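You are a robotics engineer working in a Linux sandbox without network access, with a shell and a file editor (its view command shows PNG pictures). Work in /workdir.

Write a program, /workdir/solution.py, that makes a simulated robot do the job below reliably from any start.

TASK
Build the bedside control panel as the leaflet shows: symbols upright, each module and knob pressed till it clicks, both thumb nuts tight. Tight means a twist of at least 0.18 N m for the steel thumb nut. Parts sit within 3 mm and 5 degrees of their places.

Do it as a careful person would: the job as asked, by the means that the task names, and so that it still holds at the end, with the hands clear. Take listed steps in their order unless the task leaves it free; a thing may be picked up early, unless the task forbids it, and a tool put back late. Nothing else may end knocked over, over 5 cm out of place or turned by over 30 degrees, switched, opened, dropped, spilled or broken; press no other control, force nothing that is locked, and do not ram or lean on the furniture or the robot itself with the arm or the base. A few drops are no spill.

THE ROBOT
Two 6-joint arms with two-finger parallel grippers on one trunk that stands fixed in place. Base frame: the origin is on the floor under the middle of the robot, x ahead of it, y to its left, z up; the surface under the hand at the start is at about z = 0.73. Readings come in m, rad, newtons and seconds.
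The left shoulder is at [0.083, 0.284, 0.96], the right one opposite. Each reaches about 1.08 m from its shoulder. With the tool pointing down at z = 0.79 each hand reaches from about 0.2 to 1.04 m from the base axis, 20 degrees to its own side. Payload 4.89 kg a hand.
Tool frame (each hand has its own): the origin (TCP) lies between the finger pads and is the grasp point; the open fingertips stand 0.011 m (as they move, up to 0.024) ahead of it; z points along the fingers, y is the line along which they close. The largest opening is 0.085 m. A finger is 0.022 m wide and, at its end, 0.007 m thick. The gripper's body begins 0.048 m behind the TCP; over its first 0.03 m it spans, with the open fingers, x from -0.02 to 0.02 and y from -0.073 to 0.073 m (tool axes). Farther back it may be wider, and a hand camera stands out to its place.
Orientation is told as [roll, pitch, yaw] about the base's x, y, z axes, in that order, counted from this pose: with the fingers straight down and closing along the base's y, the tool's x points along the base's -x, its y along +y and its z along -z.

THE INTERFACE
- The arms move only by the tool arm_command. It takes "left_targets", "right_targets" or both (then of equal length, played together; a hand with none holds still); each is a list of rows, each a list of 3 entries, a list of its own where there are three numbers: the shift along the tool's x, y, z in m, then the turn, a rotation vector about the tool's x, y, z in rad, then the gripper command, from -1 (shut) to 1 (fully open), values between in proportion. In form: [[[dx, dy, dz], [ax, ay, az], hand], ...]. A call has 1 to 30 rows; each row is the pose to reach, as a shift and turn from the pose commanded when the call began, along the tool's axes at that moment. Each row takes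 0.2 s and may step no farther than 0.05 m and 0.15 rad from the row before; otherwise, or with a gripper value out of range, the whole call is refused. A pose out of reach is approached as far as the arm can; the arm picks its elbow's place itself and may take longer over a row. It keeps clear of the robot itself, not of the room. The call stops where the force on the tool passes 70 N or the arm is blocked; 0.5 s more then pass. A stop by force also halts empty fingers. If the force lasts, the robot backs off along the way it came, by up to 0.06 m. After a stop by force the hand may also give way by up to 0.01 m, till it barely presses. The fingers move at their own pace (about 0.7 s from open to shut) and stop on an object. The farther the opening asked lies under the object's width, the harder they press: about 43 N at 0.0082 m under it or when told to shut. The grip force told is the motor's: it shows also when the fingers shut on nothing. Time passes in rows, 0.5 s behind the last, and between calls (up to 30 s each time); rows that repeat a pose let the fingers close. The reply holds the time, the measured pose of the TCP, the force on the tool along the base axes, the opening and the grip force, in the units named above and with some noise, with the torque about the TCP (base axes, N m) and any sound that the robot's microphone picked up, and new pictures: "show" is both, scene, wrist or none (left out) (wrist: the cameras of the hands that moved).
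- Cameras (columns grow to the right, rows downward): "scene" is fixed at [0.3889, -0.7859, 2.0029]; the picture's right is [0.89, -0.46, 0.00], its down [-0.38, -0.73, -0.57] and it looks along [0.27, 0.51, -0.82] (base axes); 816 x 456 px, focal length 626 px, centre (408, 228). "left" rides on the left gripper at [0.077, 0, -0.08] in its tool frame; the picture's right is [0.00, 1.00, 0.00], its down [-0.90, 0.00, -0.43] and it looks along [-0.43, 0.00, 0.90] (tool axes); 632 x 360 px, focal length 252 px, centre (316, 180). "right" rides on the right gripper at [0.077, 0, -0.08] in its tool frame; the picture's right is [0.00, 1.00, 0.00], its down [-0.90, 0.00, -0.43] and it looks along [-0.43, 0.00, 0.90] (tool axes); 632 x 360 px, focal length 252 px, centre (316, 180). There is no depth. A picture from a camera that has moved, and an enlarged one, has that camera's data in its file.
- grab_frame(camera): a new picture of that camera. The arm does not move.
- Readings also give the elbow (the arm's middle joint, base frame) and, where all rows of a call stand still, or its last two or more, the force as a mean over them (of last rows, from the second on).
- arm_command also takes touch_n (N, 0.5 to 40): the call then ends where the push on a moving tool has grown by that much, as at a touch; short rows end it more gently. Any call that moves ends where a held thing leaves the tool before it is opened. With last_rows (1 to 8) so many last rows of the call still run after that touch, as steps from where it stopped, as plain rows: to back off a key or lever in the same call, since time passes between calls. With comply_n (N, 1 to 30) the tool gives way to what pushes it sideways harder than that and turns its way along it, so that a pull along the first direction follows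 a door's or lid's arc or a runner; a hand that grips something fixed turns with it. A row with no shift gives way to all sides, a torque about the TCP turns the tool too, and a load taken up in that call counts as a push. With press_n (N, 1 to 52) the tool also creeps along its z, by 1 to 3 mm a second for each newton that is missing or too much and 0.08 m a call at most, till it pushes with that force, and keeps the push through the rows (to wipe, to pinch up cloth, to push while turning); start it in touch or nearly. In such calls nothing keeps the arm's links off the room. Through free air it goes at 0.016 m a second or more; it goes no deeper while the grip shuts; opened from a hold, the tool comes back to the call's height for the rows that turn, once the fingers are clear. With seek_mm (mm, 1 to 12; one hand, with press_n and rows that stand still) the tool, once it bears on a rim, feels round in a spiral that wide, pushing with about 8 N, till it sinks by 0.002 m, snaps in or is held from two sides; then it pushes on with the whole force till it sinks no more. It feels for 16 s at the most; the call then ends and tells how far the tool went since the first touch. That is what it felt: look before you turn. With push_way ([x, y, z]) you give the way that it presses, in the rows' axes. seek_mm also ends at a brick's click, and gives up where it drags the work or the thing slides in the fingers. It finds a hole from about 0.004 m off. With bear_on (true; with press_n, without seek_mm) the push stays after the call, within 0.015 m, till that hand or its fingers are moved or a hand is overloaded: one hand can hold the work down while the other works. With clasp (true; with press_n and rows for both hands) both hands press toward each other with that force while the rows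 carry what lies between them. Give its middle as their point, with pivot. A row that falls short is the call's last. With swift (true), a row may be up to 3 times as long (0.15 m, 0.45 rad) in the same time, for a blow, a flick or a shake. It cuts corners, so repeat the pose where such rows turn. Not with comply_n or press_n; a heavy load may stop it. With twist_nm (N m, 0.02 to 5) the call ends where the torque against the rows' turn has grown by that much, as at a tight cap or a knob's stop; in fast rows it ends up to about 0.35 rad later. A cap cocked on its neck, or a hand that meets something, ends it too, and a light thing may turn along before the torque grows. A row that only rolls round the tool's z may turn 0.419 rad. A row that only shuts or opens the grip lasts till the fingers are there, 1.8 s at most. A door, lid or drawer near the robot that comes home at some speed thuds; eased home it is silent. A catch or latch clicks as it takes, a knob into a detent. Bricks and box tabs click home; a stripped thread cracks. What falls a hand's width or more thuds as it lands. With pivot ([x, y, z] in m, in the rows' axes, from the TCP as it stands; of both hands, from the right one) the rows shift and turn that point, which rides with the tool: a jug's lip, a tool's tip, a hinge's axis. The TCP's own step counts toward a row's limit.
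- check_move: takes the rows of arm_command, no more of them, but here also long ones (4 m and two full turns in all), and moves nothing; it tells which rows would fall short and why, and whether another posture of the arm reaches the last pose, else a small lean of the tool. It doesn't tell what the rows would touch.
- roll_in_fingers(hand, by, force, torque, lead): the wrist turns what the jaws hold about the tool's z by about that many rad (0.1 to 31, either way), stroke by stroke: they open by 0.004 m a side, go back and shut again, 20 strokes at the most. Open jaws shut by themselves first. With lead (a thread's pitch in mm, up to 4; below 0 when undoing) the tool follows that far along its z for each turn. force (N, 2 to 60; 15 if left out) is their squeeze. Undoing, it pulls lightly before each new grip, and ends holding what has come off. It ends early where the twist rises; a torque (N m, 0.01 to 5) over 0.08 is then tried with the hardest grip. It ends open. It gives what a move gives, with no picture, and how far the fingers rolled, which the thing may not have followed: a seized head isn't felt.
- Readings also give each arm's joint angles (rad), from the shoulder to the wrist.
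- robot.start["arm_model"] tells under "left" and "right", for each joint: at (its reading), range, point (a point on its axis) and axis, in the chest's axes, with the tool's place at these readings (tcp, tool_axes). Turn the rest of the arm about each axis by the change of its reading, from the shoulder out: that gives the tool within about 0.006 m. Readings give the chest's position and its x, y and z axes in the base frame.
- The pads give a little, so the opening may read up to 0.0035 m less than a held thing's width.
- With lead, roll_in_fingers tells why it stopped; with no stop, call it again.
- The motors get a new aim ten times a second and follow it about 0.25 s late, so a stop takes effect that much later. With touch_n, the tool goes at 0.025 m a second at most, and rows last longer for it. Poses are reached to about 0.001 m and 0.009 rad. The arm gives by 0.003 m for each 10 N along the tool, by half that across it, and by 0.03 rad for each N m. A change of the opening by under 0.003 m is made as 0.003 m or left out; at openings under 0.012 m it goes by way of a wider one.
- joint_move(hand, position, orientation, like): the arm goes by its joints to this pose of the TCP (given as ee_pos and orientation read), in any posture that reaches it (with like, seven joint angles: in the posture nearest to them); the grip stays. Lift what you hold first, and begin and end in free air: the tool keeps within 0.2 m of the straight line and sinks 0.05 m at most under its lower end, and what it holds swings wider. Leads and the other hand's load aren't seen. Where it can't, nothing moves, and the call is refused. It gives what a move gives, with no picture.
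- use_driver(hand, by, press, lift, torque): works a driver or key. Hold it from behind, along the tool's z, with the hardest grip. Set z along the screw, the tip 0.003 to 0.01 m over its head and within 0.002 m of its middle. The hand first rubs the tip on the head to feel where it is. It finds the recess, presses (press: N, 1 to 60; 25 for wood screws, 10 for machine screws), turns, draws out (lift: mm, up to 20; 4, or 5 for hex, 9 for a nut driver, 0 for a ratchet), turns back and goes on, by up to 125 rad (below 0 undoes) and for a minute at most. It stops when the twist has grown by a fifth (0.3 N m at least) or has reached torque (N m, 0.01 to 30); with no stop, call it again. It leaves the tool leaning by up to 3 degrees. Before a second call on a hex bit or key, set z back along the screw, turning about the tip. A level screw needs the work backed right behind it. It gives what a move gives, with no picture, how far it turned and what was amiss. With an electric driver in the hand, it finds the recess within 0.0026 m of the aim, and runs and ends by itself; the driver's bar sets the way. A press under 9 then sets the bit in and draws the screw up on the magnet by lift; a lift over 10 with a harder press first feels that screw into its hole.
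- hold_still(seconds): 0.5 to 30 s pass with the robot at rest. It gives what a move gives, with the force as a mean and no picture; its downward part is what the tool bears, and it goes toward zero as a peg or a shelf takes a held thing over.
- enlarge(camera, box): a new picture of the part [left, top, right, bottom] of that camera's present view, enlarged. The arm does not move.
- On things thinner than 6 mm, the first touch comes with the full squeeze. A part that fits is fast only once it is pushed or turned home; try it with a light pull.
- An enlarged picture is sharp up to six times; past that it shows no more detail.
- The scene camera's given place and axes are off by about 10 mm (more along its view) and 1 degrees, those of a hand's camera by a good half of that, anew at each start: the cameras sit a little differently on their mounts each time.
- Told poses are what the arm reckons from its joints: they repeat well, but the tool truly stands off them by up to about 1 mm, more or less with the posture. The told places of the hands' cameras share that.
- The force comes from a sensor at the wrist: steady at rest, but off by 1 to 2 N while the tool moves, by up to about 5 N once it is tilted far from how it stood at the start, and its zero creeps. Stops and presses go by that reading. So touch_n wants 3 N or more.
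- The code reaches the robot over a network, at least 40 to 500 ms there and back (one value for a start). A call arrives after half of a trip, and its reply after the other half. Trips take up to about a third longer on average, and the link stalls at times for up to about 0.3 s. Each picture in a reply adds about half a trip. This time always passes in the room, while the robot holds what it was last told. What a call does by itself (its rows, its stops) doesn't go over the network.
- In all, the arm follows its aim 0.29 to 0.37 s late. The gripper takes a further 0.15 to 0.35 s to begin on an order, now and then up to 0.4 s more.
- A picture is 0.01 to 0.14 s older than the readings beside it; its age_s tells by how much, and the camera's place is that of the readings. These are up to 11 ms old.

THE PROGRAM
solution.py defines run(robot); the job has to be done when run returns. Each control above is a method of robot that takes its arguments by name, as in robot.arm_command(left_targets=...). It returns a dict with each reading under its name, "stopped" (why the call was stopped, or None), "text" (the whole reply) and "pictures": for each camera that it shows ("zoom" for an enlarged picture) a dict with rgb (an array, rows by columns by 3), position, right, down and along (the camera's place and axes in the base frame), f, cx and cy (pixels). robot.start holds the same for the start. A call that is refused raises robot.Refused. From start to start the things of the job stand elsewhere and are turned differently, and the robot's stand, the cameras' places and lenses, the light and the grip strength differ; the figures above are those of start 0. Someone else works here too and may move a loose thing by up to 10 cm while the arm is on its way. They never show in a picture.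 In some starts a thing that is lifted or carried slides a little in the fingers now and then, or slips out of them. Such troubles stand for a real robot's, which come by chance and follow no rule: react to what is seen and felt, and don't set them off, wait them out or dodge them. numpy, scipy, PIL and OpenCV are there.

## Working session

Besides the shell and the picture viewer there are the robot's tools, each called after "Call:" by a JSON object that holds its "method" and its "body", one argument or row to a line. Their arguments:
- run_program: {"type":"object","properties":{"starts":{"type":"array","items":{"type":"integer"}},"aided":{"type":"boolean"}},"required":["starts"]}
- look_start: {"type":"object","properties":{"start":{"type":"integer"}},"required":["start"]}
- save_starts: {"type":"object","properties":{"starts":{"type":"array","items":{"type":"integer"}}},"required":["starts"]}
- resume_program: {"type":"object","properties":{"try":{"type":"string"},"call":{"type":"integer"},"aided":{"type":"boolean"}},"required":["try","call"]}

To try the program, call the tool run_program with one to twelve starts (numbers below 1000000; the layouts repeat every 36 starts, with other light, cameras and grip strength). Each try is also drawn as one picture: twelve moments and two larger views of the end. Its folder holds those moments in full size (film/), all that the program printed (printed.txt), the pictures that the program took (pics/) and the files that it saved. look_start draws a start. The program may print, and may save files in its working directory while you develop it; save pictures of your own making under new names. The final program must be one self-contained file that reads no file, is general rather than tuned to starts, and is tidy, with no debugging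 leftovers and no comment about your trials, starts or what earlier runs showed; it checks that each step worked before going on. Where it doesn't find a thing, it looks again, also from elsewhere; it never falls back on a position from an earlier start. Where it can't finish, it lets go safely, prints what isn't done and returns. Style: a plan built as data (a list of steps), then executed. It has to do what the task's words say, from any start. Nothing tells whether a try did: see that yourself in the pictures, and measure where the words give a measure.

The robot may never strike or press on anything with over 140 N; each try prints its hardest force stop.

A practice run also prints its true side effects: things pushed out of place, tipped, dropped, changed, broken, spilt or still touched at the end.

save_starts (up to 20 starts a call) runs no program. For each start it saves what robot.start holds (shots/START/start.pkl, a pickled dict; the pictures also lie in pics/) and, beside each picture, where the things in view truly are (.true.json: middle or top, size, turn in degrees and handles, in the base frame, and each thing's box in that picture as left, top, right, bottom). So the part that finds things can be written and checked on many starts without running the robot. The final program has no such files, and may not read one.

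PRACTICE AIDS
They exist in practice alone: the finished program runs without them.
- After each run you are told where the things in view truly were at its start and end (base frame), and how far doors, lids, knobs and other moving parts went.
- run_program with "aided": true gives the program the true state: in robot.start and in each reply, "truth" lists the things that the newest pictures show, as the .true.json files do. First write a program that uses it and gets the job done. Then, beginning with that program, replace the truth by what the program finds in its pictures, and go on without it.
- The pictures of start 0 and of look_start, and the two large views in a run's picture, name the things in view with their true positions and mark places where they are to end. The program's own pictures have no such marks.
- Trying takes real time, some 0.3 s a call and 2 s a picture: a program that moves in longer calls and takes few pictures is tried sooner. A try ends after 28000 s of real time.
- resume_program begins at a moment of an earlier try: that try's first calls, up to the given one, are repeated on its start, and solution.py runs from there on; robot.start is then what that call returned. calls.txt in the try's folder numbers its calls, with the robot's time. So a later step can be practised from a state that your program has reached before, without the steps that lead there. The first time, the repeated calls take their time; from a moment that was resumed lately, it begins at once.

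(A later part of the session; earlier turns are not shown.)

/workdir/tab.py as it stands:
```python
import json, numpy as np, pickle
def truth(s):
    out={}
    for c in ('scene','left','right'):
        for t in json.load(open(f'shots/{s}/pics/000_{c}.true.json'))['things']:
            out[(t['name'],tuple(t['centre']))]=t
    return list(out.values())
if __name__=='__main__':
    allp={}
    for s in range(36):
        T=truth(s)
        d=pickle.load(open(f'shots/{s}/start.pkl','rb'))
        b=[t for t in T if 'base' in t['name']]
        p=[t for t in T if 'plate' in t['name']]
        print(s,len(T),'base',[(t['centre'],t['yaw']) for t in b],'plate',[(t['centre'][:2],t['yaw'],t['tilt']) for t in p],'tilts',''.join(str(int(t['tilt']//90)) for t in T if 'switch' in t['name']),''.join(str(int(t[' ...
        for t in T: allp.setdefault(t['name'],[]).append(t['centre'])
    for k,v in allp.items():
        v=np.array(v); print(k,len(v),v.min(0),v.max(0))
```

View /workdir/v/a.png

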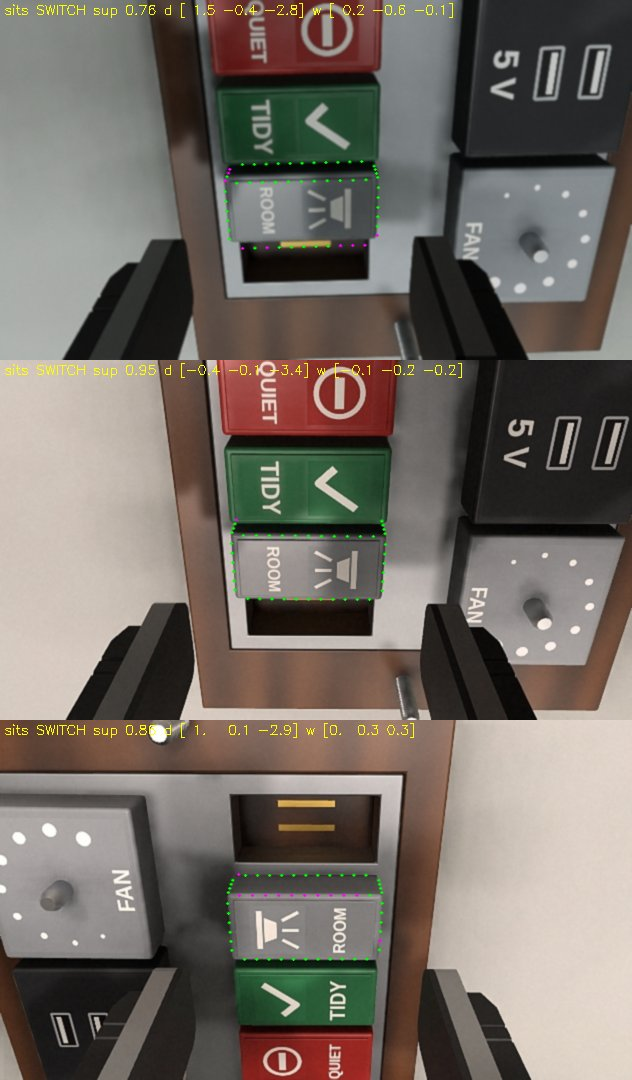

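```bash
cd /workdir; sed -n 1,300p src/main.py
```

```text
"""Builds the bedside control panel as its leaflet shows.

The hand cameras survey the table and are calibrated on the panel base. Every thing is found by
fitting its known edges to the pictures, and is measured again just before it is gripped and once
more in the hand. Lengths are in metres unless a comment says mm; poses are 4 x 4 matrices.
"""
import contextlib
import functools
import itertools
import math
from collections import namedtuple

import cv2
import numpy as np
from scipy.optimize import linear_sum_assignment

MM = 1e-3
DEG = math.pi / 180
X, Y, Z = np.eye(3)
HANDS = ('left', 'right')
TABLE_HEIGHT = 0.73  # about; measured on the base
TIGHT = 0.18  # N m, for a thumb nut


# ---------------------------------------------------------------- poses

def turn(vector):
    return cv2.Rodrigues(np.asarray(vector, float))[0]


def turn_vector(R):
    return cv2.Rodrigues(np.ascontiguousarray(R[:3, :3]))[0].ravel()


def pose(R=np.eye(3), at=(0, 0, 0)):
    T = np.eye(4)
    T[:3, :3], T[:3, 3] = R, at
    return T


def inverse(T):
    return pose(T[:3, :3].T, -T[:3, :3].T @ T[:3, 3])


def carry(T, points):
    return np.asarray(points) @ T[:3, :3].T + T[:3, 3]


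def shifted(T, by):
    return pose(T[:3, :3], T[:3, 3] + by)


def nudged(T, step, axes=np.eye(3)):
    """T after a shift (step[:3]) and a turn about its own origin (step[3:]), both told in `axes`."""
    return pose(turn(axes @ step[3:]) @ T[:3, :3], T[:3, 3] + axes @ step[:3])


def levelled(T, z):
    return pose(turn(math.atan2(T[1, 0], T[0, 0]) * Z), [*T[:2, 3], z])


def gap(A, B):
    """Distance and angle between two poses."""
    return np.linalg.norm(A[:3, 3] - B[:3, 3]), np.linalg.norm(turn_vector(A[:3, :3].T @ B[:3, :3]))


def unit(v):
    return v / np.maximum(np.linalg.norm(v, axis=-1, keepdims=True), 1e-12)


def apart(points, poses, distance):
    """Which points lie at least this far from all the poses, seen from above."""
    return np.all([np.linalg.norm(points[..., :2] - T[:2, 3], axis=-1) > distance for T in poses], 0)


def extents(x, y, z):
    """Tolerances along and about three axes, given in mm and degrees."""
    return np.array([x[0] * MM, y[0] * MM, z[0] * MM, x[1] * DEG, y[1] * DEG, z[1] * DEG])


# ---------------------------------------------------------------- shapes

# A prism along z, in mm. Forms: box, disc, pit (only its rim shows), hole (goes right through),
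# outline (edges without bulk) and bulk (bulk without edges).
Prism = namedtuple('Prism', 'form x y width length bottom top radius', defaults=(0,))
CORNERS = np.array(list(itertools.product((-1, 1), repeat=3)))


class Shape:
    """A thing's edges as points, each with the normals of its two faces, and its bulk as boxes."""

    def __init__(self, prisms, pitch=4):
        self.prisms, self.pitch = prisms, pitch
        edges, boxes = [], []
        for p in prisms:
            owner = -1
            if p.form in ('box', 'disc', 'bulk'):
                owner = len(boxes)
                boxes.append([[p.x, p.y, (p.bottom + p.top) / 2], [p.width / 2, p.length / 2, (p.top - p.bottom) / 2]])
            if p.form != 'bulk':
                edges += [(*edge, owner) for edge in self._edges(p)]
        points, self.face_a, self.face_b, radius, self.smooth, self.owner = map(np.array, zip(*edges))
        self.radius = radius[:, None] * MM
        self.core = points * MM - self.radius * (self.face_a + self.face_b)
        self.tangent = unit(np.cross(self.face_a, self.face_b))
        self.boxes = np.array(boxes).reshape(-1, 2, 3) * MM

    def _edges(self, p):
        middle, half = np.array([p.x, p.y, 0]), np.array([p.width, p.length, 0]) / 2
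        sides = [X, Y, -X, -Y]
        if p.form == 'disc':
            angles = np.linspace(0, 2 * math.pi, max(8, round(math.pi * p.width / self.pitch)), endpoint=False)
            rim = [(middle + n * p.width / 2, n) for n in (turn(a * Z) @ X for a in angles)]
        else:
            rim = []
            for n, t in zip(sides, np.roll(sides, 1, 0)):
                count = max(2, round(2 * abs(t @ half) / self.pitch))
                rim += [(middle + (n + t * s) * half, n) for s in np.linspace(-1, 1, count + 2)[1:-1]]
        hollow = p.form in ('pit', 'hole')
        for point, n in rim:
            yield point + p.top * Z, -n if hollow else n, Z, p.radius, False
            if p.form != 'pit' and p.top > p.bottom:
                yield point + p.bottom * Z, -n if hollow else n, -Z, p.radius, False
        if not hollow:
            is_disc = p.form == 'disc'
            for a, b in zip(sides, np.roll(sides, 1, 0)):
                for z in np.linspace(p.bottom, p.top, round((p.top - p.bottom) / self.pitch) + 2)[1:-1]:
                    yield middle + (a + b) * half + z * Z, a, b, p.width / 2 if is_disc else p.radius, is_disc

    def edges_from(self, eye):
        """Points, tangents and weights of the edges that show from `eye`; outlines count double."""
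        a = (self.face_a * (eye - self.core)).sum(1, keepdims=True)
        b = (self.face_b * (eye - self.core)).sum(1, keepdims=True)
        outline = (a > 0) != (b > 0)
        crease = (a > 0) & (b > 0) & ~self.smooth[:, None]
        out = np.where(outline, abs(b) * self.face_a + abs(a) * self.face_b, self.face_a + self.face_b)
        points = self.core + self.radius * unit(out)
        keep = np.flatnonzero(outline | crease)
        behind = pierced(points[keep], eye, self.boxes) & (self.owner[keep, None] != np.arange(len(self.boxes)))
        keep = keep[~behind.any(1)]
        return points[keep], self.tangent[keep], np.where(outline[keep, 0], 1.0, 0.5)

    def corners(self):
        """The eight corners of each box."""
        return self.boxes[:, :1] + CORNERS * self.boxes[:, 1:]

    def joined(self, other, at):
        x, y, z = np.asarray(at) / MM
        moved = [p._replace(x=p.x + x, y=p.y + y, bottom=p.bottom + z, top=p.top + z) for p in other.prisms]
        return Shape(self.prisms + moved, self.pitch)


def pierced(points, eye, boxes):
    """Which of the boxes (middle, half size) stand between each point and the eye."""
    ray = (eye - points)[:, None]
    ray = np.where(abs(ray) < 1e-9, 1e-9, ray)
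    middle, half = (boxes[:, 0] - points[:, None]) / ray, boxes[:, 1] / abs(ray)
    return np.maximum((middle - half).max(2), 0) + 1e-3 < np.minimum((middle + half).min(2), 1)


def skin(boxes, spacing):
    """Points all over the boxes' faces."""
    points = []
    for middle, half in boxes:
        lattice = np.array(list(itertools.product(*(np.linspace(-1, 1, int(2 * h / spacing) + 2) for h in half))))
        points.append(middle + half * lattice[abs(lattice).max(1) == 1])
    return np.vstack(points)


# ---------------------------------------------------------------- the kit

def module_shape(body, cap, shaft=False):
    prisms = [Prism('box', 0, 0, body, 42, -14, 0, 0.5), Prism('box', 0, 0, cap, 44, 0, 14, 1)]
    return Shape(prisms + [Prism('disc', 0, 0, 5, 5, 14, 23)] * shaft)


FRAME_TOP = 26
STUDS = (-120, 120)
WIDE_SEATS = [((i - 1.5) * 51, 34) for i in range(4)]
SWITCH_SEATS = [((i - 3.5) * 25.5, -34) for i in range(8)]

# Loose parts have their origin in their middle; base, plate and leaflet on their underside.
SWITCH = module_shape(20, 22)
WIDE = module_shape(44, 48)
DIAL = module_shape(44, 48, shaft=True)
KNOB = Shape([Prism('disc', 0, 0, 25.5, 25.5, -8, 8, 1)], 3)
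NUT = Shape([Prism('disc', 0, 0, 25.5, 25.5, -3.6, 7, 0.5), Prism('disc', 0, 0, 13, 13, -7, -3.6)], 3)
BASE = Shape([Prism('box', 0, 0, 270, 150, 3, FRAME_TOP)]
             + [Prism('outline', 0, 0, 211, 123, FRAME_TOP, FRAME_TOP)]
             + [Prism('pit', x, y, 45.2, 43.2, 12, FRAME_TOP) for x, y in WIDE_SEATS]
             + [Prism('pit', x, y, 21.2, 43.2, 12, FRAME_TOP) for x, y in SWITCH_SEATS]
             + [Prism('disc', x, 0, 6, 6, FRAME_TOP, 45) for x in STUDS], 8)
PLATE = Shape([Prism('outline', 0, 0, 270, 150, 0, 8), Prism('box', 0, 0, 124, 13, 8, 26, 1)]
              + [Prism('hole', 0, y, 205.4, 47.5, 0, 8) for y in (-34, 34)]
              + [Prism('bulk', 0, y, 269, w, 0.3, 7.7) for y, w in ((-66.4, 16.2), (0, 19.5), (66.4, 16.2))]
              + [Prism('bulk', x, 0, 31.3, 149, 0.3, 7.7) for x in (-118.85, 118.85)], 8)
TABLE = Shape([Prism('outline', 0, 0, 800, 1150, 0, 0)], 15)
LEAFLET = Shape([Prism('outline', 0, 0, 200, 420, 0, 0)]
                + [Prism('bulk', 2 + 3.3 * k, 0, 206 - 6.6 * k, 430, 13 * k - 3, 13 * k + 10) for k in range(21)], 10)
SHEET = Shape([Prism('outline', 0, 0, 297, 420, 0, 0)], 8)
SHEET_ON_LEAFLET = pose(turn(-61 * DEG * Y), (-0.028, 0, 0.130))


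class Sort:
    """What like parts share (mm): half size, the fingertips' height on the part when it is fitted,
    how far above its seat it can first meet a rim, and the edges that give away a round part's underside."""

    def __init__(self, shape, half, tips, rim, underside=None):
        self.shape, self.half, self.tips, self.rim = shape, np.array(half) * MM, tips * MM, rim * MM
        self.underside = underside and Shape([underside], 1.5)
        self.round, self.module = half[0] == half[1], half[2] == 14
        self.skin = skin(shape.boxes, 12 * MM)

    def top(self, T):
        """Points round the upper half of a part."""
        points = carry(T, self.shape.core if self.round else CORNERS * self.half)
        return points[points[:, 2] > T[2, 3]]

    def rested(self, T, floor):
        return pose(T[:3, :3], [*T[:2, 3], floor - (self.shape.corners() @ T[2, :3]).min()])


SWITCHES, WIDES, DIALS = Sort(SWITCH, (11, 22, 14), 3, 14), Sort(WIDE, (24, 22, 14), 3, 14), Sort(DIAL, (24, 22, 14), 3, 14)
KNOBS = Sort(KNOB, (12.75, 12.75, 8), -4, 8, Prism('pit', 0, 0, 5.5, 5.5, 0, 8))
NUTS = Sort(NUT, (12.75, 12.75, 7), -4.8, 11, Prism('pit', 0, 0, 13, 13, 0, 7))
PLATES = Sort(PLATE, (135, 6.5, 0), 15.5, 19)


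class Kind:
    """A part by name: its colour as a share of the table's, and what is printed on its face.

    A stroke is (points in mm, width, ink), the symbol's top toward +y. Width 0 fills the polygon, and
    a word as width is written into the box between the points. Ink is 1 for light, -1 for dark.
    """
    DOTS_PER_MM = 8

    def __init__(self, name, sort, colour, strokes=(), turns=(0,), shiny=False):
        self.name, self.sort, self.colour, self.turns, self.shiny = name, sort, np.log(colour), turns, shiny
        self.ink = None
        if strokes:
            self.ink = np.zeros((48 * self.DOTS_PER_MM,) * 2, np.float32)
            for points, width, ink in strokes:
                self._draw(np.rint(self._dots(np.array(points, float))).astype(np.int32), width, ink)
            self.ink = cv2.GaussianBlur(self.ink, (0, 0), 0.7 * self.DOTS_PER_MM)

    def _dots(self, mm):
        return (mm * [1, -1] + 24) * self.DOTS_PER_MM

    def _draw(self, dots, width, ink):
        if isinstance(width, str):
            word = cv2.putText(np.zeros((60, 240), np.uint8), width, (8, 48), cv2.FONT_HERSHEY_SIMPLEX, 1.5, 1, 6)
            x, y, w, h = cv2.boundingRect(word)
            (left, top), (right, bottom) = dots.min(0), dots.max(0)
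            self.ink[top:bottom, left:right] = ink * cv2.resize(word[y:y + h, x:x + w].astype(float), (right - left, bottom - top))
        elif width:
            cv2.polylines(self.ink, [np.vstack([dots[:1], dots])], False, ink, round(width * self.DOTS_PER_MM))
        else:
            cv2.fillPoly(self.ink, [dots], ink)

    def ink_at(self, points):
        columns, rows = self._dots(points[:, :2] / MM).astype(int).T
        return self.ink[rows, columns]


def dial_dots(sizes, ink):
    return [([17.6 * (turn((210 - 30 * i) * DEG * Z) @ X)[:2]], size, ink) for i, size in enumerate(sizes)]


def rectangle(x, y, width, height, ink):
    return [(x + a * width / 2, y + b * height / 2) for a, b in ((-1, -1), (1, -1), (1, 1), (-1, 1))], 0, ink


BLACK = np.log([0.35, 0.35, 0.36])
READING = Kind('reading lamp switch', SWITCHES, (1.43, 1.40, 1.40), [
    ([(-2.8, 14.5), (2.8, 14.5), (5.7, 7.7), (-5.7, 7.7)], 0, -1), ([(0, 8), (0, 3)], 1.6, -1),
    rectangle(0, 2, 7.2, 1.5, -1), ([(-7.5, -12), (7.5, -8)], 'READ', -1)])
CEILING = Kind('ceiling light switch', SWITCHES, (0.87, 0.89, 0.93), [
    rectangle(0, 13.2, 13, 1.6, 1), ([(-4.2, 12), (4.2, 12), (2.8, 8), (-2.8, 8)], 0, 1),
    *[([(3 * k, 6.2), (5 * k, 2)], 1.3, 1) for k in (-1, 0, 1)], ([(-7.5, -12), (7.5, -8)], 'ROOM', 1)])
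MASTER = Kind('master switch', SWITCHES, (0.40, 0.40, 0.43), [
    ([(0, 7.3)], 12.4, 1), ([(0, 7.3)], 9.6, 0), ([(0, 10), (0, 14)], 5, 0), ([(0, 7.5), (0, 14.5)], 1.5, 1),
    ([(-7.5, -13), (7.5, -7.5)], 'ALL', 1)])
NIGHT = Kind('night light switch', SWITCHES, (0.42, 0.55, 0.84), [
    ([(0, 8)], 13, 1), ([(3.5, 10.5)], 11, 0), ([(-7.5, -12), (7.5, -8)], 'NIGHT', 1)])
PRIVACY = Kind('privacy switch', SWITCHES, (0.99, 0.38, 0.38), [
    ([(0, 8)], 13.3, 1), ([(0, 8)], 10.3, 0), rectangle(0, 8, 8, 2.4, 1), ([(-7.5, -12), (7.5, -8)], 'QUIET', 1)])
MAID = Kind('maid call switch', SWITCHES, (0.41, 0.71, 0.52), [
    ([(-5.5, 6.5), (-1.3, 2.7), (6.3, 13)], 2, 1), ([(-7.5, -13), (7.5, -7.5)], 'TIDY', 1)])
THERMOSTAT = Kind('thermostat module', DIALS, (1.31, 1.22, 1.07), [
    *dial_dots([2.9] * 9, -1), ([(-8, -19), (8, -15)], 'TEMP', -1)])
FAN = Kind('fan speed module', DIALS, (0.89, 0.90, 0.95), [
    *dial_dots(np.linspace(1.5, 4.2, 9), 1), ([(-6.5, -19.5), (6.5, -15)], 'FAN', 1)])
SOCKET = Kind('socket module', WIDES, (1.38, 1.35, 1.35), [
    *[([(x, 0)], 5.3, -1) for x in (-9.5, 9.5)], *[rectangle(0, y, 4, 4, -0.4) for y in (-17, 17)]], turns=(0, 180))
CHARGER = Kind('charger module', WIDES, (0.35, 0.36, 0.38), [
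    *[rectangle(0, y, *size) for y in (10.5, -1.5) for size in ((14.5, 6.5, 0.6), (12.5, 4.5, 0), (11, 2, 1))],
    ([(-6.5, -16.5), (6.5, -10)], '5 V', 1)])
GOLD_KNOB = Kind('thermostat knob', KNOBS, (1.15, 0.96, 0.51), turns=range(0, 360, 30), shiny=True)
BLACK_KNOB = Kind('fan speed knob', KNOBS, (0.34, 0.34, 0.35), turns=range(0, 360, 30))
THUMB_NUT = Kind('steel thumb nut', NUTS, (1.06, 1.06, 1.09), [([(0, 0)], 6.5, -1)], turns=range(0, 360, 30), shiny=True)
```

```bash
cd /workdir; sed -n 358,804p src/main.py
```

```text
# ---------------------------------------------------------------- pictures

class View:
    """A picture from a hand camera. `mount` is that camera's shared correction to its told pose;
    `screens` are the posed boxes that ride in front of it."""

    def __init__(self, picture, mount, screens):
        self.pixels = cv2.GaussianBlur(picture['rgb'].astype(np.float32), (0, 0), 0.7)
        axes = np.column_stack([picture['right'], picture['down'], picture['along']])
        self.told = pose(turn(turn_vector(axes)), picture['position'])
        self.focal, self.centre = picture['f'], np.array([picture['cx'], picture['cy']]) - 0.5
        self.size = np.array(self.pixels.shape[1::-1])
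        self.mount = mount
        self.screens = screens

    def camera(self, mount=None):
        return nudged(self.told, self.mount if mount is None else mount, self.told[:3, :3])

    def project(self, points, mount=None):
        local = carry(inverse(self.camera(mount)), points)
        return self.centre + self.focal * local[..., :2] / np.maximum(local[..., 2:], 1e-3)

    def sees(self, points, screens=()):
        """Which points are in the picture and behind neither the fingers nor other boxes."""
        at, eye = self.project(points), self.camera()[:3, 3]
        seen = ((at > 3) & (at < self.size - 4)).all(1)
        for T, boxes in [*self.screens, *screens]:
            seen[seen] = ~pierced(carry(inverse(T), points[seen]), carry(inverse(T), eye), boxes).any(1)
        return seen

    def sample(self, at):
        at = at.astype(np.float32)
        return cv2.remap(self.pixels, at[..., 0], at[..., 1], cv2.INTER_LINEAR, borderMode=cv2.BORDER_REPLICATE)

    def laid_flat(self, corner, cell, size):
        """The picture as it falls on level cells from this corner on; rows run along x, columns along y."""
        camera = self.camera()
        lens = np.array([[self.focal, 0, self.centre[0]], [0, self.focal, self.centre[1]], [0, 0, 1]])
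        plane = np.column_stack([Y * cell, X * cell, corner - camera[:3, 3]])
        return cv2.warpPerspective(self.pixels, lens @ camera[:3, :3].T @ plane, size,
                                   flags=cv2.INTER_LINEAR | cv2.WARP_INVERSE_MAP, borderMode=cv2.BORDER_REPLICATE)


class Edges:
    """A shape's edge points in one view, and the picture's contrast across each of them."""
    FAINT = 4.0

    def __init__(self, view, shape, T, screens=()):
        points, tangents, weights = shape.edges_from(carry(inverse(T), view.camera()[:3, 3]))
        seen = view.sees(carry(T, points), screens)
        self.view, self.T, self.points, self.weights = view, T, points[seen], weights[seen]
        self.at = view.project(carry(T, self.points))
        self.normals = unit(view.project(carry(T, self.points + 1e-4 * tangents[seen])) - self.at) @ [[0, 1], [-1, 0]]

    def offsets(self, T, mount=None):
        """How far the edges move across themselves, in pixels, with the shape at T."""
        return ((self.view.project(carry(T, self.points), mount) - self.at) * self.normals).sum(1)

    def rates(self, axes):
        return np.column_stack([self.offsets(nudged(self.T, step, axes)) for step in np.eye(6) * 1e-5]) / 1e-5

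    def contrast(self, reach):
        """Contrast at half-pixel steps from -reach to reach (a whole number of pixels)."""
        steps = np.arange(-2 * reach - 1, 2 * reach + 2) / 2
        line = self.view.sample(self.at[:, None] + steps[:, None] * self.normals[:, None])
        line = np.sqrt(line + 8) * 24  # the dark is less grainy, so small steps count for more there
        return np.sqrt(((line[:, 2:] - line[:, :-2]) ** 2).mean(2))

    def nearest(self, reach):
        """Offset of the clearest edge near each point, and how clear it is, from 0 to 1."""
        contrast = self.contrast(reach)
        before, here, after = contrast[:, :-2], contrast[:, 1:-1], contrast[:, 2:]
        steps = np.arange(1 - 2 * reach, 2 * reach) / 2
        peaks = np.where((here > before) & (here >= after), here, 0)
        best = (np.sqrt(peaks) * np.exp(-(steps / reach) ** 2)).argmax(1)
        before, here, after, peak = (a[np.arange(len(best)), best] for a in (before, here, after, peaks))
        fine = (before - after) / np.minimum(before - 2 * here + after, -1e-6) / 4
        return steps[best] + np.clip(fine, -0.25, 0.25), peak ** 2 / (peak ** 2 + self.FAINT ** 2)


def edges_in(views, shape, T, screens):
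    return [e for e in (Edges(view, shape, T, screens) for view in views) if len(e.points) >= 8]


def search(shape, T, views, span, axes=np.eye(3), screens=()):
    """Tries ever finer grids of poses within `span` (three or four of its six entries) for the best edge match."""
    free = np.flatnonzero(span)
    grid = np.array(list(itertools.product(np.linspace(-1, 1, 9), repeat=len(free))))
    for scale in (1, 0.35, 0.12):
        steps, score = grid * span[free] * scale, -0.03 * (grid ** 2).sum(1)
        found = edges_in(views, shape, T, screens)
        for e in found:
            rates = e.rates(axes)[:, free]
            moves = rates @ steps.T
            reach = int(abs(moves).max()) + 2
            contrast = e.contrast(reach)
            match = contrast / (contrast + 2 * Edges.FAINT)
            cell = max(1, int(np.median(abs(rates) @ span[free]) * scale / 3))
            match = cv2.blur(cv2.dilate(match, np.ones((1, cell | 1))), (cell | 1, 1))
            hits = np.take_along_axis(match, np.rint(2 * (moves + reach)).astype(int), 1)
            score += e.weights @ hits / sum(f.weights.sum() for f in found)
        step = np.zeros(6)
        step[free] = steps[score.argmax()]
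        T = nudged(T, step, axes)
    return T


def robust_step(rates, offsets, weights, moved, spread):
    """The step that best removes the offsets, outliers aside, while keeping moved + step near zero."""
    step = np.zeros(len(moved))
    for _ in range(3):
        trust = 2 * weights / (1 + ((offsets - rates @ step) / spread) ** 2)
        step = np.linalg.solve(rates.T * trust @ rates + np.eye(len(moved)), rates.T @ (trust * offsets) - moved)
    return step


def settle(shape, T, views, give, axes=np.eye(3), screens=()):
    """Fits the pose to the nearest edges, held to T by `give`. Returns it and its support, from 0 to 1."""
    start, moved, support = T, np.zeros(6), 0.0
    for reach in (3, 2, 2):
        found = edges_in(views, shape, T, screens)
        if not found:
            return start, 0.0
        offsets, clear = np.hstack([e.nearest(reach) for e in found])
        weights = np.concatenate([e.weights for e in found])
        support = np.average(clear * (abs(offsets) < 1.2), weights=weights)
        moved += robust_step(np.vstack([e.rates(axes) for e in found]) * give, offsets, weights * clear, moved, reach / 3)
        T = nudged(start, moved * give, axes)
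    return T, support


def align(shape, T, views, span, slack=0.0, axes=np.eye(3), screens=()):
    return settle(shape, search(shape, T, views, span, axes, screens), views, span + slack, axes, screens)


def pin_down(shape, T, view):
    """Fits a big shape in a single view, whose camera may sit well off its told place."""
    ray = unit(T[:3, 3] - view.told[:3, 3])
    fits = [align(shape, shifted(T, ray * depth * MM), [view], extents((20, 0), (20, 0), (0, 4)), extents((0, 1), (0, 1), (5, 0)))
            for depth in range(-40, 41, 4)]
    return max(fits, key=lambda fit: fit[1])


def calibrate(shape, T, close, far):
    """Fits the views' shared camera mount together with the shape's pose; returns that pose and its support."""
    pinned = [(view, own) for view in close for own, support in [pin_down(shape, T, view)] if support > 0.7]
    if len(pinned) < 3:
        return T, 0.0
    mount = close[0].mount
    give = np.r_[extents((50, 0.02), (50, 0.02), (5, 10)), extents((3, 0.4), (3, 0.4), (8, 0.4))]
    found = [Edges(view, shape, own) for view, own in pinned]
    for spread, reach, views in ((20, 2, []), (6, 2, []), (2, 2, []), (1, 2, []), (0.7, 2, close), (1.5, 4, close + far),
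                                 (1, 3, close + far), (0.7, 2, close + far), (0.5, 2, close + far)):
        found = edges_in(views, shape, T, ()) or found
        offsets, clear = np.hstack([e.nearest(reach) for e in found])

        def model(x):
            return np.concatenate([e.offsets(nudged(T, x[:6]), mount + x[6:]) for e in found])

        now = model(np.zeros(12))
        rates = np.column_stack([model(x) - now for x in np.diag(give) / 1000]) * 1000
        step = give * robust_step(rates, offsets - now, clear, np.r_[np.zeros(6), mount] / give, spread)
        T, mount[:] = nudged(T, step[:6]), mount + step[6:]
    return settle(shape, T, close, give[:6])


# ---------------------------------------------------------------- finding things

SEEN = 0.55  # the support from which a part counts as seen


class Grid:
    """Square cells over a part of the table; rows run along x, columns along y."""

    def __init__(self, low, high, cell):
        self.low, self.cell = np.array(low[:2], float), cell
        self.shape = tuple(np.ceil((np.array(high[:2]) - self.low) / cell).astype(int))

    def index(self, points):
        return np.rint((points[..., :2] - self.low) / self.cell).astype(int)

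    def place(self, index):
        return self.low + self.cell * np.asarray(index)

    def outline(self, points):
        """The points' convex outline, as OpenCV draws it."""
        return cv2.convexHull(self.index(points)[:, ::-1].astype(np.int32))

    def points(self, z, every=1):
        flat = self.place(np.stack(np.mgrid[:self.shape[0]:every, :self.shape[1]:every], -1))
        return np.dstack([flat, np.full(flat.shape[:2], z)])


def edge_field(views, grid, z):
    """The views' edges laid onto the level plane z, where those at that height agree, as doubled directions."""
    field, total = np.zeros((*grid.shape, 2), np.float32), np.zeros(grid.shape, np.float32)
    coarse = grid.points(z, 4)
    for view in views:
        camera = view.camera()
        weight = (camera[2, 3] - z) ** 2 / ((coarse - camera[:3, 3]) ** 2).sum(2) ** 2
        usable = weight > 0.05 * weight.max()
        usable[usable] = view.sees(coarse[usable])
        weight = cv2.erode((weight * usable).astype(np.float32), None)
        if not weight.any():
            continue
        left, top, width, height = cv2.boundingRect((weight > 0).astype(np.uint8))
        window = np.s_[4 * top:4 * (top + height), 4 * left:4 * (left + width)]
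        size = total[window].shape[::-1]
        weight = cv2.resize(weight[top:top + height, left:left + width], size)
        flat = cv2.GaussianBlur(view.laid_flat(coarse[top, left], grid.cell, size), (0, 0), 0.6)
        dx, dy = cv2.Sobel(flat, -1, 0, 1, scale=1 / 8), cv2.Sobel(flat, -1, 1, 0, scale=1 / 8)
        xx, yy, xy = (np.einsum('ijk,ijk->ij', a, b) / 3 for a, b in ((dx, dx), (dy, dy), (dx, dy)))
        field[window] += np.dstack([xx - yy, 2 * xy]) * (weight / (xx + yy + Edges.FAINT ** 2))[..., None]
        total[window] += weight
    return cv2.GaussianBlur(field / np.maximum(total, 0.1)[..., None], (0, 0), 0.7)


class Scan:
    """How well the top edges of a shape that rests at `rest` match the views, cell by cell, at the best yaw."""

    def __init__(self, shape, rest, yaws, views, grid):
        self.shape, self.rest, self.grid = shape, rest, grid
        R = rest[:3, :3]
        points, tangents, _ = shape.edges_from(R.T @ [0.01, 0.02, 50])
        points, tangents = points @ R.T, tangents @ R.T
        alike = (abs(points[:, 2, None] - points[:, 2]) < 2 * MM) & (abs(tangents[:, 2]) < 0.5)
        top = alike[(alike.sum(1) * (1 + points[:, 2])).argmax()]
        points, tangents = points[top], tangents[top]
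        field = cv2.split(edge_field(views, grid, rest[2, 3] + points[:, 2].mean()))
        half = int(np.linalg.norm(points[:, :2], axis=1).max() / grid.cell) + 2
        self.score, self.yaw = np.zeros(grid.shape, np.float32), np.zeros(grid.shape, np.float32)
        along_x = abs(tangents[:, 0]) > abs(tangents[:, 1])

        def match(points, tangents, yaw):
            cells = tuple(np.rint(points @ turn(yaw * Z).T / grid.cell).astype(int).T[:2] + half)
            doubled = 2 * (np.arctan2(tangents[:, 1], tangents[:, 0]) + yaw)
            total = 0
            for channel, weights in zip(field, (-np.cos(doubled), -np.sin(doubled))):
                kernel = np.zeros((2 * half + 1,) * 2, np.float32)
                np.add.at(kernel, cells, weights / len(points))
                total = total + cv2.filter2D(channel, -1, kernel, borderType=cv2.BORDER_CONSTANT)
            return np.maximum(total, 0)

        for yaw in np.radians(yaws):
            score = np.sqrt(match(points[along_x], tangents[along_x], yaw) * match(points[~along_x], tangents[~along_x], yaw))
            self.yaw[score > self.score] = yaw
            self.score = np.maximum(self.score, score)

    def best(self, allowed=True):
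        """The best score among the allowed cells, and the pose that has it."""
        score = self.score * allowed
        peak = np.unravel_index(score.argmax(), score.shape)
        return score[peak], pose(turn(self.yaw[peak] * Z) @ self.rest[:3, :3], [*self.grid.place(peak), self.rest[2, 3]])


def nearest_views(views, T, count=4):
    """The views that show this place best: from near, not at a glancing angle, and with little of its surroundings cut off."""
    around = T[:3, 3] + CORNERS * [0.03, 0.03, 0.012]

    def blur(view):
        ray = view.told[:3, 3] - T[:3, 3]
        return np.linalg.norm(ray) / view.focal / min(unit(ray)[2], 0.7) * (3 - 2 * view.sees(around).mean())

    return sorted((view for view in views if view.sees(T[None, :3, 3])[0]), key=blur)[:count]


def table_colour(view, T, floor):
    ring = np.array([[*(T[:2, 3] + r * (turn(a * DEG * Z) @ X)[:2]), floor] for a in range(0, 360, 10) for r in (0.04, 0.05, 0.07)])
    ring = ring[view.sees(ring)]
    if len(ring) < 8:
        return None
    colours = view.sample(view.project(ring)[None])[0] + 1
    level = colours.sum(1)
    return colours[abs(level / np.sort(level)[len(level) * 2 // 3] - 1) < 0.12].mean(0)


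def top_colours(sort, T, views, tables):
    """For each uppermost face: whether it is a module's black body, and its colour against the table's."""
    up = np.rint(T[2, :3])
    boxes = sort.shape.boxes[:1 + sort.module]
    levels = boxes[:, 0] @ up + boxes[:, 1] @ abs(up)
    spread = np.array(list(itertools.product(np.linspace(-0.7, 0.7, 6), repeat=3))) * (1 - abs(up)) + up
    found = []
    for i in np.flatnonzero(levels > levels.max() - 2 * MM):
        points = carry(T, boxes[i, 0] + np.unique(spread, axis=0) * boxes[i, 1])
        seen = [(v, table, points[v.sees(points)]) for v, table in zip(views, tables) if table is not None]
        colours = [np.median(v.sample(v.project(p)[None])[0] + 1, 0) / table for v, table, p in seen if len(p) > 5]
        if colours:
            found.append((i < len(boxes) - 1, np.median(np.log(colours), 0)))
    return found


def colour_misfit(seen, expected, shiny):
    off = seen - expected
    return math.hypot(off.mean() / (0.25 if shiny else 0.12), np.linalg.norm(off - off.mean()) / 0.06)


def print_match(kind, T, views):
    """How well the part's face shows this kind's print, from -1 to 1; None if no view shows the face."""
    half = kind.sort.half
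    reach = half[0] * 0.68 if kind.sort.round else half[0] - 2 * MM
    x, y = np.mgrid[-reach:reach:0.6 * MM, -20 * MM:20 * MM:0.6 * MM].reshape(2, -1)
    wanted = abs(y) < reach if kind.sort.round else np.hypot(x, y) > (12 * MM if kind.sort is DIALS else -1)
    face = np.column_stack([x, y, np.full(len(x), half[2])])[wanted]
    points = carry(T, face)
    sharpness = [v.focal * (T[:3, 2] @ ray) / (ray @ ray) for v in views for ray in [v.told[:3, 3] - points[0]]]
    for i in np.argsort(sharpness)[::-1]:
        seen = views[i].sees(points)
        if sharpness[i] > 400 and seen.mean() > 0.7 and T[:3, 2] @ unit(views[i].told[:3, 3] - points[0]) > 0.35:
            shade = views[i].sample(views[i].project(points[seen])[None])[0].mean(1)
            return float(unit(shade - shade.mean()) @ unit(kind.ink_at(face[seen]) - kind.ink_at(face[seen]).mean()))
    return None


class Part:
    """A loose part: where it lies, and how badly each kind that it could be fits its looks."""
    FLIPS = [np.diag([*signs, 1.0]) for signs in ((1, 1, 1), (-1, -1, 1), (1, -1, -1), (-1, 1, -1))]

    def __init__(self, kind, T):
        self.kind, self.T, self.support = kind, T, 1.0
        self.misfit, self.last_read = {kind: 0.0}, {}

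    @property
    def sort(self):
        return self.kind.sort

    @property
    def shape(self):
        return self.kind.sort.shape

    def rested(self, floor):
        """Its pose on a table of this height. The face plate keeps its own, as it may be propped on something."""
        return self.T if self.kind is FACE_PLATE else self.sort.rested(self.T, floor)

    def read(self, views, floor):
        """Decides from colours, print and outline what the part is and which way round it lies."""
        kinds = [k for k in SMALL_KINDS if k.sort.half[0] == self.sort.half[0]]
        tables = [table_colour(v, self.T, floor) for v in views]
        give = extents((2, 0.1), (2, 0.1), (0.3, 0.1 if self.sort.round and abs(self.T[2, 2]) > 0.5 else 4))
        readings = []
        for sort, flip in itertools.product(dict.fromkeys(k.sort for k in kinds), self.FLIPS):
            if sort.round and flip[0, 0] < 0:
                continue
            T = sort.rested(self.T @ flip, floor)
            T = search(sort.shape, T, views, extents((2.5, 0), (2.5, 0), (0, 0))) if sort.round else T
            T, support = settle(sort.shape, T, views, give)
            would_topple = abs(T[2, :3]).max() < 0.97 and not (sort is DIALS and T[2, 2] < 0)
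            face_down = T[2, 2] < -0.5
            doubt = 0.3 * (flip is not self.FLIPS[0]) + 1.5 * face_down + 20 * would_topple
            if sort.round and face_down:
                doubt += 15 * max(0.4 - settle(sort.underside, T @ self.FLIPS[2], views, give / 4)[1], -0.3)
            colours = top_colours(sort, T, views, tables)
            for kind in (k for k in kinds if k.sort is sort):
                shown = T @ self.FLIPS[2] if sort is NUTS and face_down else T  # a nut's hole goes right through
                match = print_match(kind, shown, views) if kind.ink is not None else None
                misfit = sum(colour_misfit(c, BLACK if is_body else kind.colour, kind.shiny) for is_body, c in colours)
                misfit += 15 * (1 - support) + (0 if match is None else 10 * (0.3 - match))
                readings.append((misfit + doubt, kind, T, support))
        self.last_read = {reading[1]: reading for reading in sorted(readings, key=lambda reading: -reading[0])}
        self.misfit = {kind: reading[0] for kind, reading in self.last_read.items()}
        self.take_for(min(kinds, key=self.misfit.get))

    def take_for(self, kind):
        """Settles on this kind, and on the pose that fitted it best in the last reading."""
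        _, self.kind, self.T, self.support = self.last_read[kind]


# The ways in which parts come to rest: a kind that stands for its like, its tilt, and the yaws to try.
LYING, ON_END = turn(-90 * DEG * Y), turn(90 * DEG * X)
RESTS = [(MASTER, LYING, 180), (MASTER, np.eye(3), 180), (MASTER, ON_END, 180), (SOCKET, np.eye(3), 180),
         (SOCKET, LYING, 180), (SOCKET, ON_END, 180), (BLACK_KNOB, np.eye(3), 1)]


# Rests without a level face for a scan to find: round parts on their rims, and a dial on its shaft and one edge.
ODD_RESTS = [(BLACK_KNOB, LYING, 180), (THUMB_NUT, LYING, 360),
             (FAN, turn(155.5 * DEG * X), 360), (FAN, turn(157.5 * DEG * Y), 360)]


def odd_guesses(T, views, floor):
    """The best first guesses at a part that lies near T in one of the odd rests."""
    fits = [(kind, *align(kind.sort.shape, kind.sort.rested(pose(turn(yaw * DEG * Z) @ R, T[:3, 3]), floor), views[:2],
                          extents((10, 0), (10, 0), (0, 15))))
            for kind, R, yaws in ODD_RESTS for yaw in range(0, yaws, 30)]
    return [(kind, T, 8) for kind, T, _ in sorted(fits, key=lambda fit: -fit[2])[:4]]


def best_reading(guesses, views, floor):
    """The part that fits best, starting from guesses (kind, pose, degrees of yaw to try); None if none fits."""
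    parts = []
    for kind, T, spin in guesses:
        T, support = align(kind.sort.shape, T, views, extents((3, 0), (3, 0), (0, spin)))
        if support > 0.45:
            parts.append(Part(kind, T))
            parts[-1].read(views, floor)
    on_rim = lambda part: part.sort.round and abs(part.T[2, 2]) < 0.5  # few edges show, and they fit many things
    parts = [part for part in parts if part.support > SEEN + 0.12 * on_rim(part) and part.misfit[part.kind] < 14]
    return min(parts, key=lambda part: part.misfit[part.kind], default=None)


def find_parts(views, grid, allowed, floor, thorough):
    """The small parts that the views show on the allowed cells."""
    scans = [Scan(kind.sort.shape, kind.sort.rested(pose(R), floor), range(0, yaws, 10), views, grid) for kind, R, yaws in RESTS]
    allowed, parts = allowed.astype(np.uint8), []
    for _ in range(80):
        score, T = max((scan.best(allowed) for scan in scans), key=lambda found: found[0])
        if score < (0.2 if thorough else 0.28):
            break
        centre = tuple(int(i) for i in grid.index(T[:3, 3])[::-1])
        around = cv2.circle(np.zeros_like(allowed), centre, int(16 * MM / grid.cell), 1, -1) & allowed
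        near = nearest_views(views, T)
        guesses = [(kind, at, 8 * (yaws > 1)) for scan, (kind, _, yaws) in zip(scans, RESTS)
                   for rival, at in [scan.best(around)] if rival > 0.55 * score]
        part = best_reading(guesses, near, floor)
        if thorough and (not part or part.misfit[part.kind] > 4):
            part = best_reading(guesses + odd_guesses(T, near, floor), near, floor)
        if part:
            parts.append(part)
            cv2.fillConvexPoly(allowed, grid.outline(carry(part.T, CORNERS * (part.sort.half + 14 * MM))), 0)
        cv2.circle(allowed, centre, int(8 * MM / grid.cell), 0, -1)
    return parts


def fit_propped(shape, T, views):
    """Fits a long flat shape that may lie tilted either way, starting from a rough level pose."""
    for scale in (1, 1, 0.4):
        for span in (extents((0, 20), (20, 0), (20, 5)), extents((20, 0), (0, 10), (20, 5))):
            T = search(shape, T, views, scale * span, T[:3, :3])
        T, support = settle(shape, T, views, extents((3, 2), (3, 2), (3, 2)))
    return T, support


def find_round_stray(views, grid, allowed, floor):
    """Points on top of a nut or knob that lies, flat or on its rim, on something higher than the table; or None."""
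    ring = np.array([turn(angle * DEG * Z) @ [radius * MM, 0, 7.5 * MM] for angle in range(0, 360, 15) for radius in (6, 8, 10)])
    fits = []
    for height, sort in itertools.product(range(24, 66, 4), (NUTS, KNOBS)):
        rest, disc = pose(at=Z * (floor + height * MM)), sort.shape.prisms[0]
        _, T = Scan(sort.shape, rest, [0], views, grid).best(allowed)
        T, support = align(sort.shape, T, views, extents((3, 0), (3, 0), (4, 0)), extents((0, 8), (0, 8), (0, 0)))
        pattern = np.median([np.log(view.sample(view.project(carry(T, ring))[None])[0] + 20).std(0).mean() for view in views])
        fits.append((support - pattern, sort.top(T)))
        profile = Shape([Prism('box', 0, 0, disc.top - disc.bottom, disc.width, 0, 4)], 3)
        _, T = Scan(profile, rest, range(0, 180, 10), views, grid).best(allowed)
        T, support = align(sort.shape, T @ pose(LYING), views, extents((4, 0), (4, 0), (6, 15)))
        fits.append((support - 0.2, sort.top(T)))
    score, top = max(fits, key=lambda fit: fit[0])
    return top if score > 0.62 else None
```

```bash
cd /workdir/dev; cat t34.py; cat sv.py; cat ed.py; ls ../runs/034_start182/pics | sed -n '100,110p'; cat ../runs/034_start182/pics/$(ls ../runs/034_start182/pics | grep zoom.json | head -1); du -sh ../runs; df -h . | tail -1
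```

```text
from load import *
from multiprocessing import Pool
KN={k.name:k for k in (*SMALL_KINDS,FACE_PLATE)}
def reads(run):
    try: cp=call_pics(run)
    except AssertionError: return []
    mounts={}; out=[]
    for l in open(rdir(run)+'/log.txt'):
        m=re.match(r'\[(\d+) \d+\] +(.*)',l)
        if not m: continue
        n,t=int(m[1]),m[2]
        if t.startswith('calibrate'):
            side=cp[n].split('_')[-1][:-4]; mounts[side]=nums(re.search(r'\[(.*)\]',t)[1])/1000
        g=re.match(r'read \S+ (.*(?:knob|nut)) \((.*)\) up\[(.*?)\]',t)
        if g and n in cp and len(mounts)==2: out.append((n,cp[n],dict(mounts),KN[g[1]],nums(g[2]),nums(g[3])))
    return out
def job(run):
    res=[]
    for n,f,mounts,kind,at,up in reads(run):
        if abs(up[2])<.5: continue
        best=None
        for side in mounts:
            v=view(f,mounts[side],0.036); T=pose(at=at); floor=at[2]-kind.sort.half[2]
            T,s=align(kind.sort.shape,T,[v],extents((2,0),(2,0),(0,0)))
            if best is None or np.linalg.norm(T[:3,3]-at)<best[0]: best=(np.linalg.norm(T[:3,3]-at),v,T)
        _,v,T=best; p=Part(kind,T); p.read([v],floor)
        marks=[settle(s.underside,align(s.shape,s.rested(T@Part.FLIPS[2],floor),[v],extents((2,0),(2,0),(0,0)))[0]@Part.FLIPS[2],[v],extents((.5,.1),(.5,.1),(.1,.1)))[1] for s in (KNOBS,NUTS)]
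        u=v.project(T[:3,3]).astype(int); im=np.pad(v.pixels,((60,60),(60,60),(0,0)))[u[1]:u[1]+120,u[0]:u[0]+120].astype(np.uint8).copy()
        res.append((run,n,kind.name,int(up[2]),p.kind.name,int(round(p.T[2,2])),{k.name[:5]:round(float(m),1) for k,m in p.misfit.items()},np.round(marks,2),im))
    return res
if __name__=='__main__':
    runs=sorted(os.path.basename(d) for a in sys.argv[1:] for d in glob.glob('/workdir/runs/'+a)); ims=[]
    with Pool(2) as P: R=sum(P.map(job,runs),[])
    for r in R:
        odd=r[2:4]!=r[4:6] or r[3]<0 or (r[7][0]>.3 and 'knob' in r[2]) or r[7][1]>.45
        if odd: print(*r[:-1]); ims.append(cv2.putText((255*(r[-1]/255)**.7).astype(np.uint8),'%s %d'%(r[0][-3:],r[1]),(2,10),0,.35,(255,255,0)))
    print(len(R), sorted(float(r[7][1]) for r in R if 'nut' in r[2])[-12:], sorted(float(r[7][0]) for r in R if 'knob' in r[2])[-24:])
    if ims: mont(ims[:48],12,'/workdir/v/m.png',1)
"""offline replay of the survey"""
import sys; sys.path.insert(0,'/workdir/dev')
from load import *
import pickle, main
from tab import truth
from multiprocessing import Pool
class R: pass
R.start=pickle.load(open('/workdir/shots/5/start.pkl','rb'))
def prepared(run,fresh=False):
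    cp=call_pics(run); cal=[]
    for l in open(rdir(run)+'/log.txt'):
        m=re.match(r'\[(\d+) \d+\] +calibrate (\d+)',l)
        if m: cal.append((int(m[1]),int(m[2])))
    since=cal[-3][0] if len(cal)>2 else 0; cal=cal[-2:]
    w=Worker(R); w.todo=list(PLAN); arms={a.side:a for a in w.arms}
    vs={n:view(f,arms[f.split('_')[-1][:-4]].mount) for n,f in cp.items() if since<n<=cal[1][0]}
    ns=sorted(vs); views=[vs[n] for n in ns]; room=w.room
    cache='/workdir/dev/cache_%s.pkl'%run
    if os.path.exists(cache) and not fresh:
        ml,mr,fl,room.table,room.leaflet,room.base,info=pickle.load(open(cache,'rb'))
        arms['left'].mount[:]=ml; arms['right'].mount[:]=mr; room.floor=np.mean(fl); arms['left'].floor,arms['right'].floor=fl
        return w,views,info
    close=[[vs[n] for n in ns if n<=c][-k:] for c,k in cal]
    first=[v for v in views if not any(v in c for c in close)]
    w.find_table(first[:4]); w.find_leaflet(first)
    w.find_base([v for v in first if 'right' in v.name]); info=[]
    for a,c in zip(w.arms,close):
        T,s=calibrate(room.panel,room.base,c,[v for v in first if a.side in v.name]); room.base,a.floor=T,T[2,3]
        info.append('%.2f/%.2f'%(s,settle(BASE,T@Part.FLIPS[1],c,extents((1,.1),(1,.1),(1,.5)))[1]))
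    room.floor=np.mean([a.floor for a in w.arms]); w.find_table(views); w.find_leaflet(views)
    pickle.dump((w.arms[0].mount,w.arms[1].mount,[a.floor for a in w.arms],room.table,room.leaflet,room.base,info),open(cache,'wb'))
    return w,views,info
def job(run):
    cv2.setNumThreads(1)
    w,views,info=prepared(run,'-f' in sys.argv); room=w.room
    import time; t0=time.process_time()
    w.take_stock(views)
    tr=[t for t in truth(int(run.split('start')[1])%36) if 'base' not in t['name']]
    out=str((w.arms[0].mount*1000).round())+str((w.arms[1].mount*1000).round())+'\n' if '-m' in sys.argv else ''
    out+='%s cal %s base err %s found %d cpu %.0f minsup %.2f maxmis %.1f'%(run,info,np.round([gap(room.base,true_base(run))[0]*1000,gap(room.base,true_base(run))[1]/DEG],1),len(room.loose),time.process_time()-t0,min(p.support for p in room.loose),max(p.misfit[p.kind] for p in room.loose))
    left=list(room.loose)
    for t in tr:
        p=min(left,key=lambda p:np.linalg.norm(p.T[:2,3]-t['centre'][:2])); d=np.linalg.norm(p.T[:2,3]-t['centre'][:2])
        if d>0.012: out+='\n    MISSED %s %s tilt %s'%(t['name'],t['centre'],t['tilt']); continue
        left.remove(p)
        if p.kind.name!=t['name'] or abs(math.degrees(math.acos(np.clip(p.T[2,2],-1,1)))-t['tilt'])>20 or d>0.004: out+='\n    WRONG %s tilt %s as %s up %s d %.0f'%(t['name'],t['tilt'],p.kind.name,np.rint(p.T[2,:3]),d*1000)
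    nuts=[p for p in left if p.kind is THUMB_NUT]
    if len(nuts)!=2: out+='\n    NUTS %d'%len(nuts)
    for p in left:
        if p not in nuts: out+='\n    EXTRA %s %s sup %.2f mis %.1f'%(p.kind.name,p.T[:3,3].round(3),p.support,p.misfit[p.kind])
    return out
if __name__=='__main__':
    runs=sorted(os.path.basename(d) for a in sys.argv[1:] if a[0]!='-' for d in glob.glob('/workdir/runs/'+a))
    with Pool(2) as P:
        for o in P.imap(job,runs): print(o,flush=True)
p='/workdir/src/main.py'; S=[open(p).read()]
def rep(a,b):
    assert S[0].count(a)==1,(S[0].count(a),a); S[0]=S[0].replace(a,b); open(p,'w').write(S[0])
157_zoom.png
165_zoom.json
165_zoom.png
167_zoom.json
167_zoom.png
173_right.json
173_right.png
178_zoom.json
178_zoom.png
184_right.json
184_right.png
{"position": [0.8307, 0.0353, 0.898], "right": [-0.7239, 0.69, -0.0006], "down": [0.624, 0.6549, 0.4263], "along": [0.2946, 0.3082, -0.9046], "f": 503.9, "cx": 316.0, "cy": 167.6, "age_s": 0.11}4.2G	../runs
/dev/vda        252G  5.8G   76G   8% /
```

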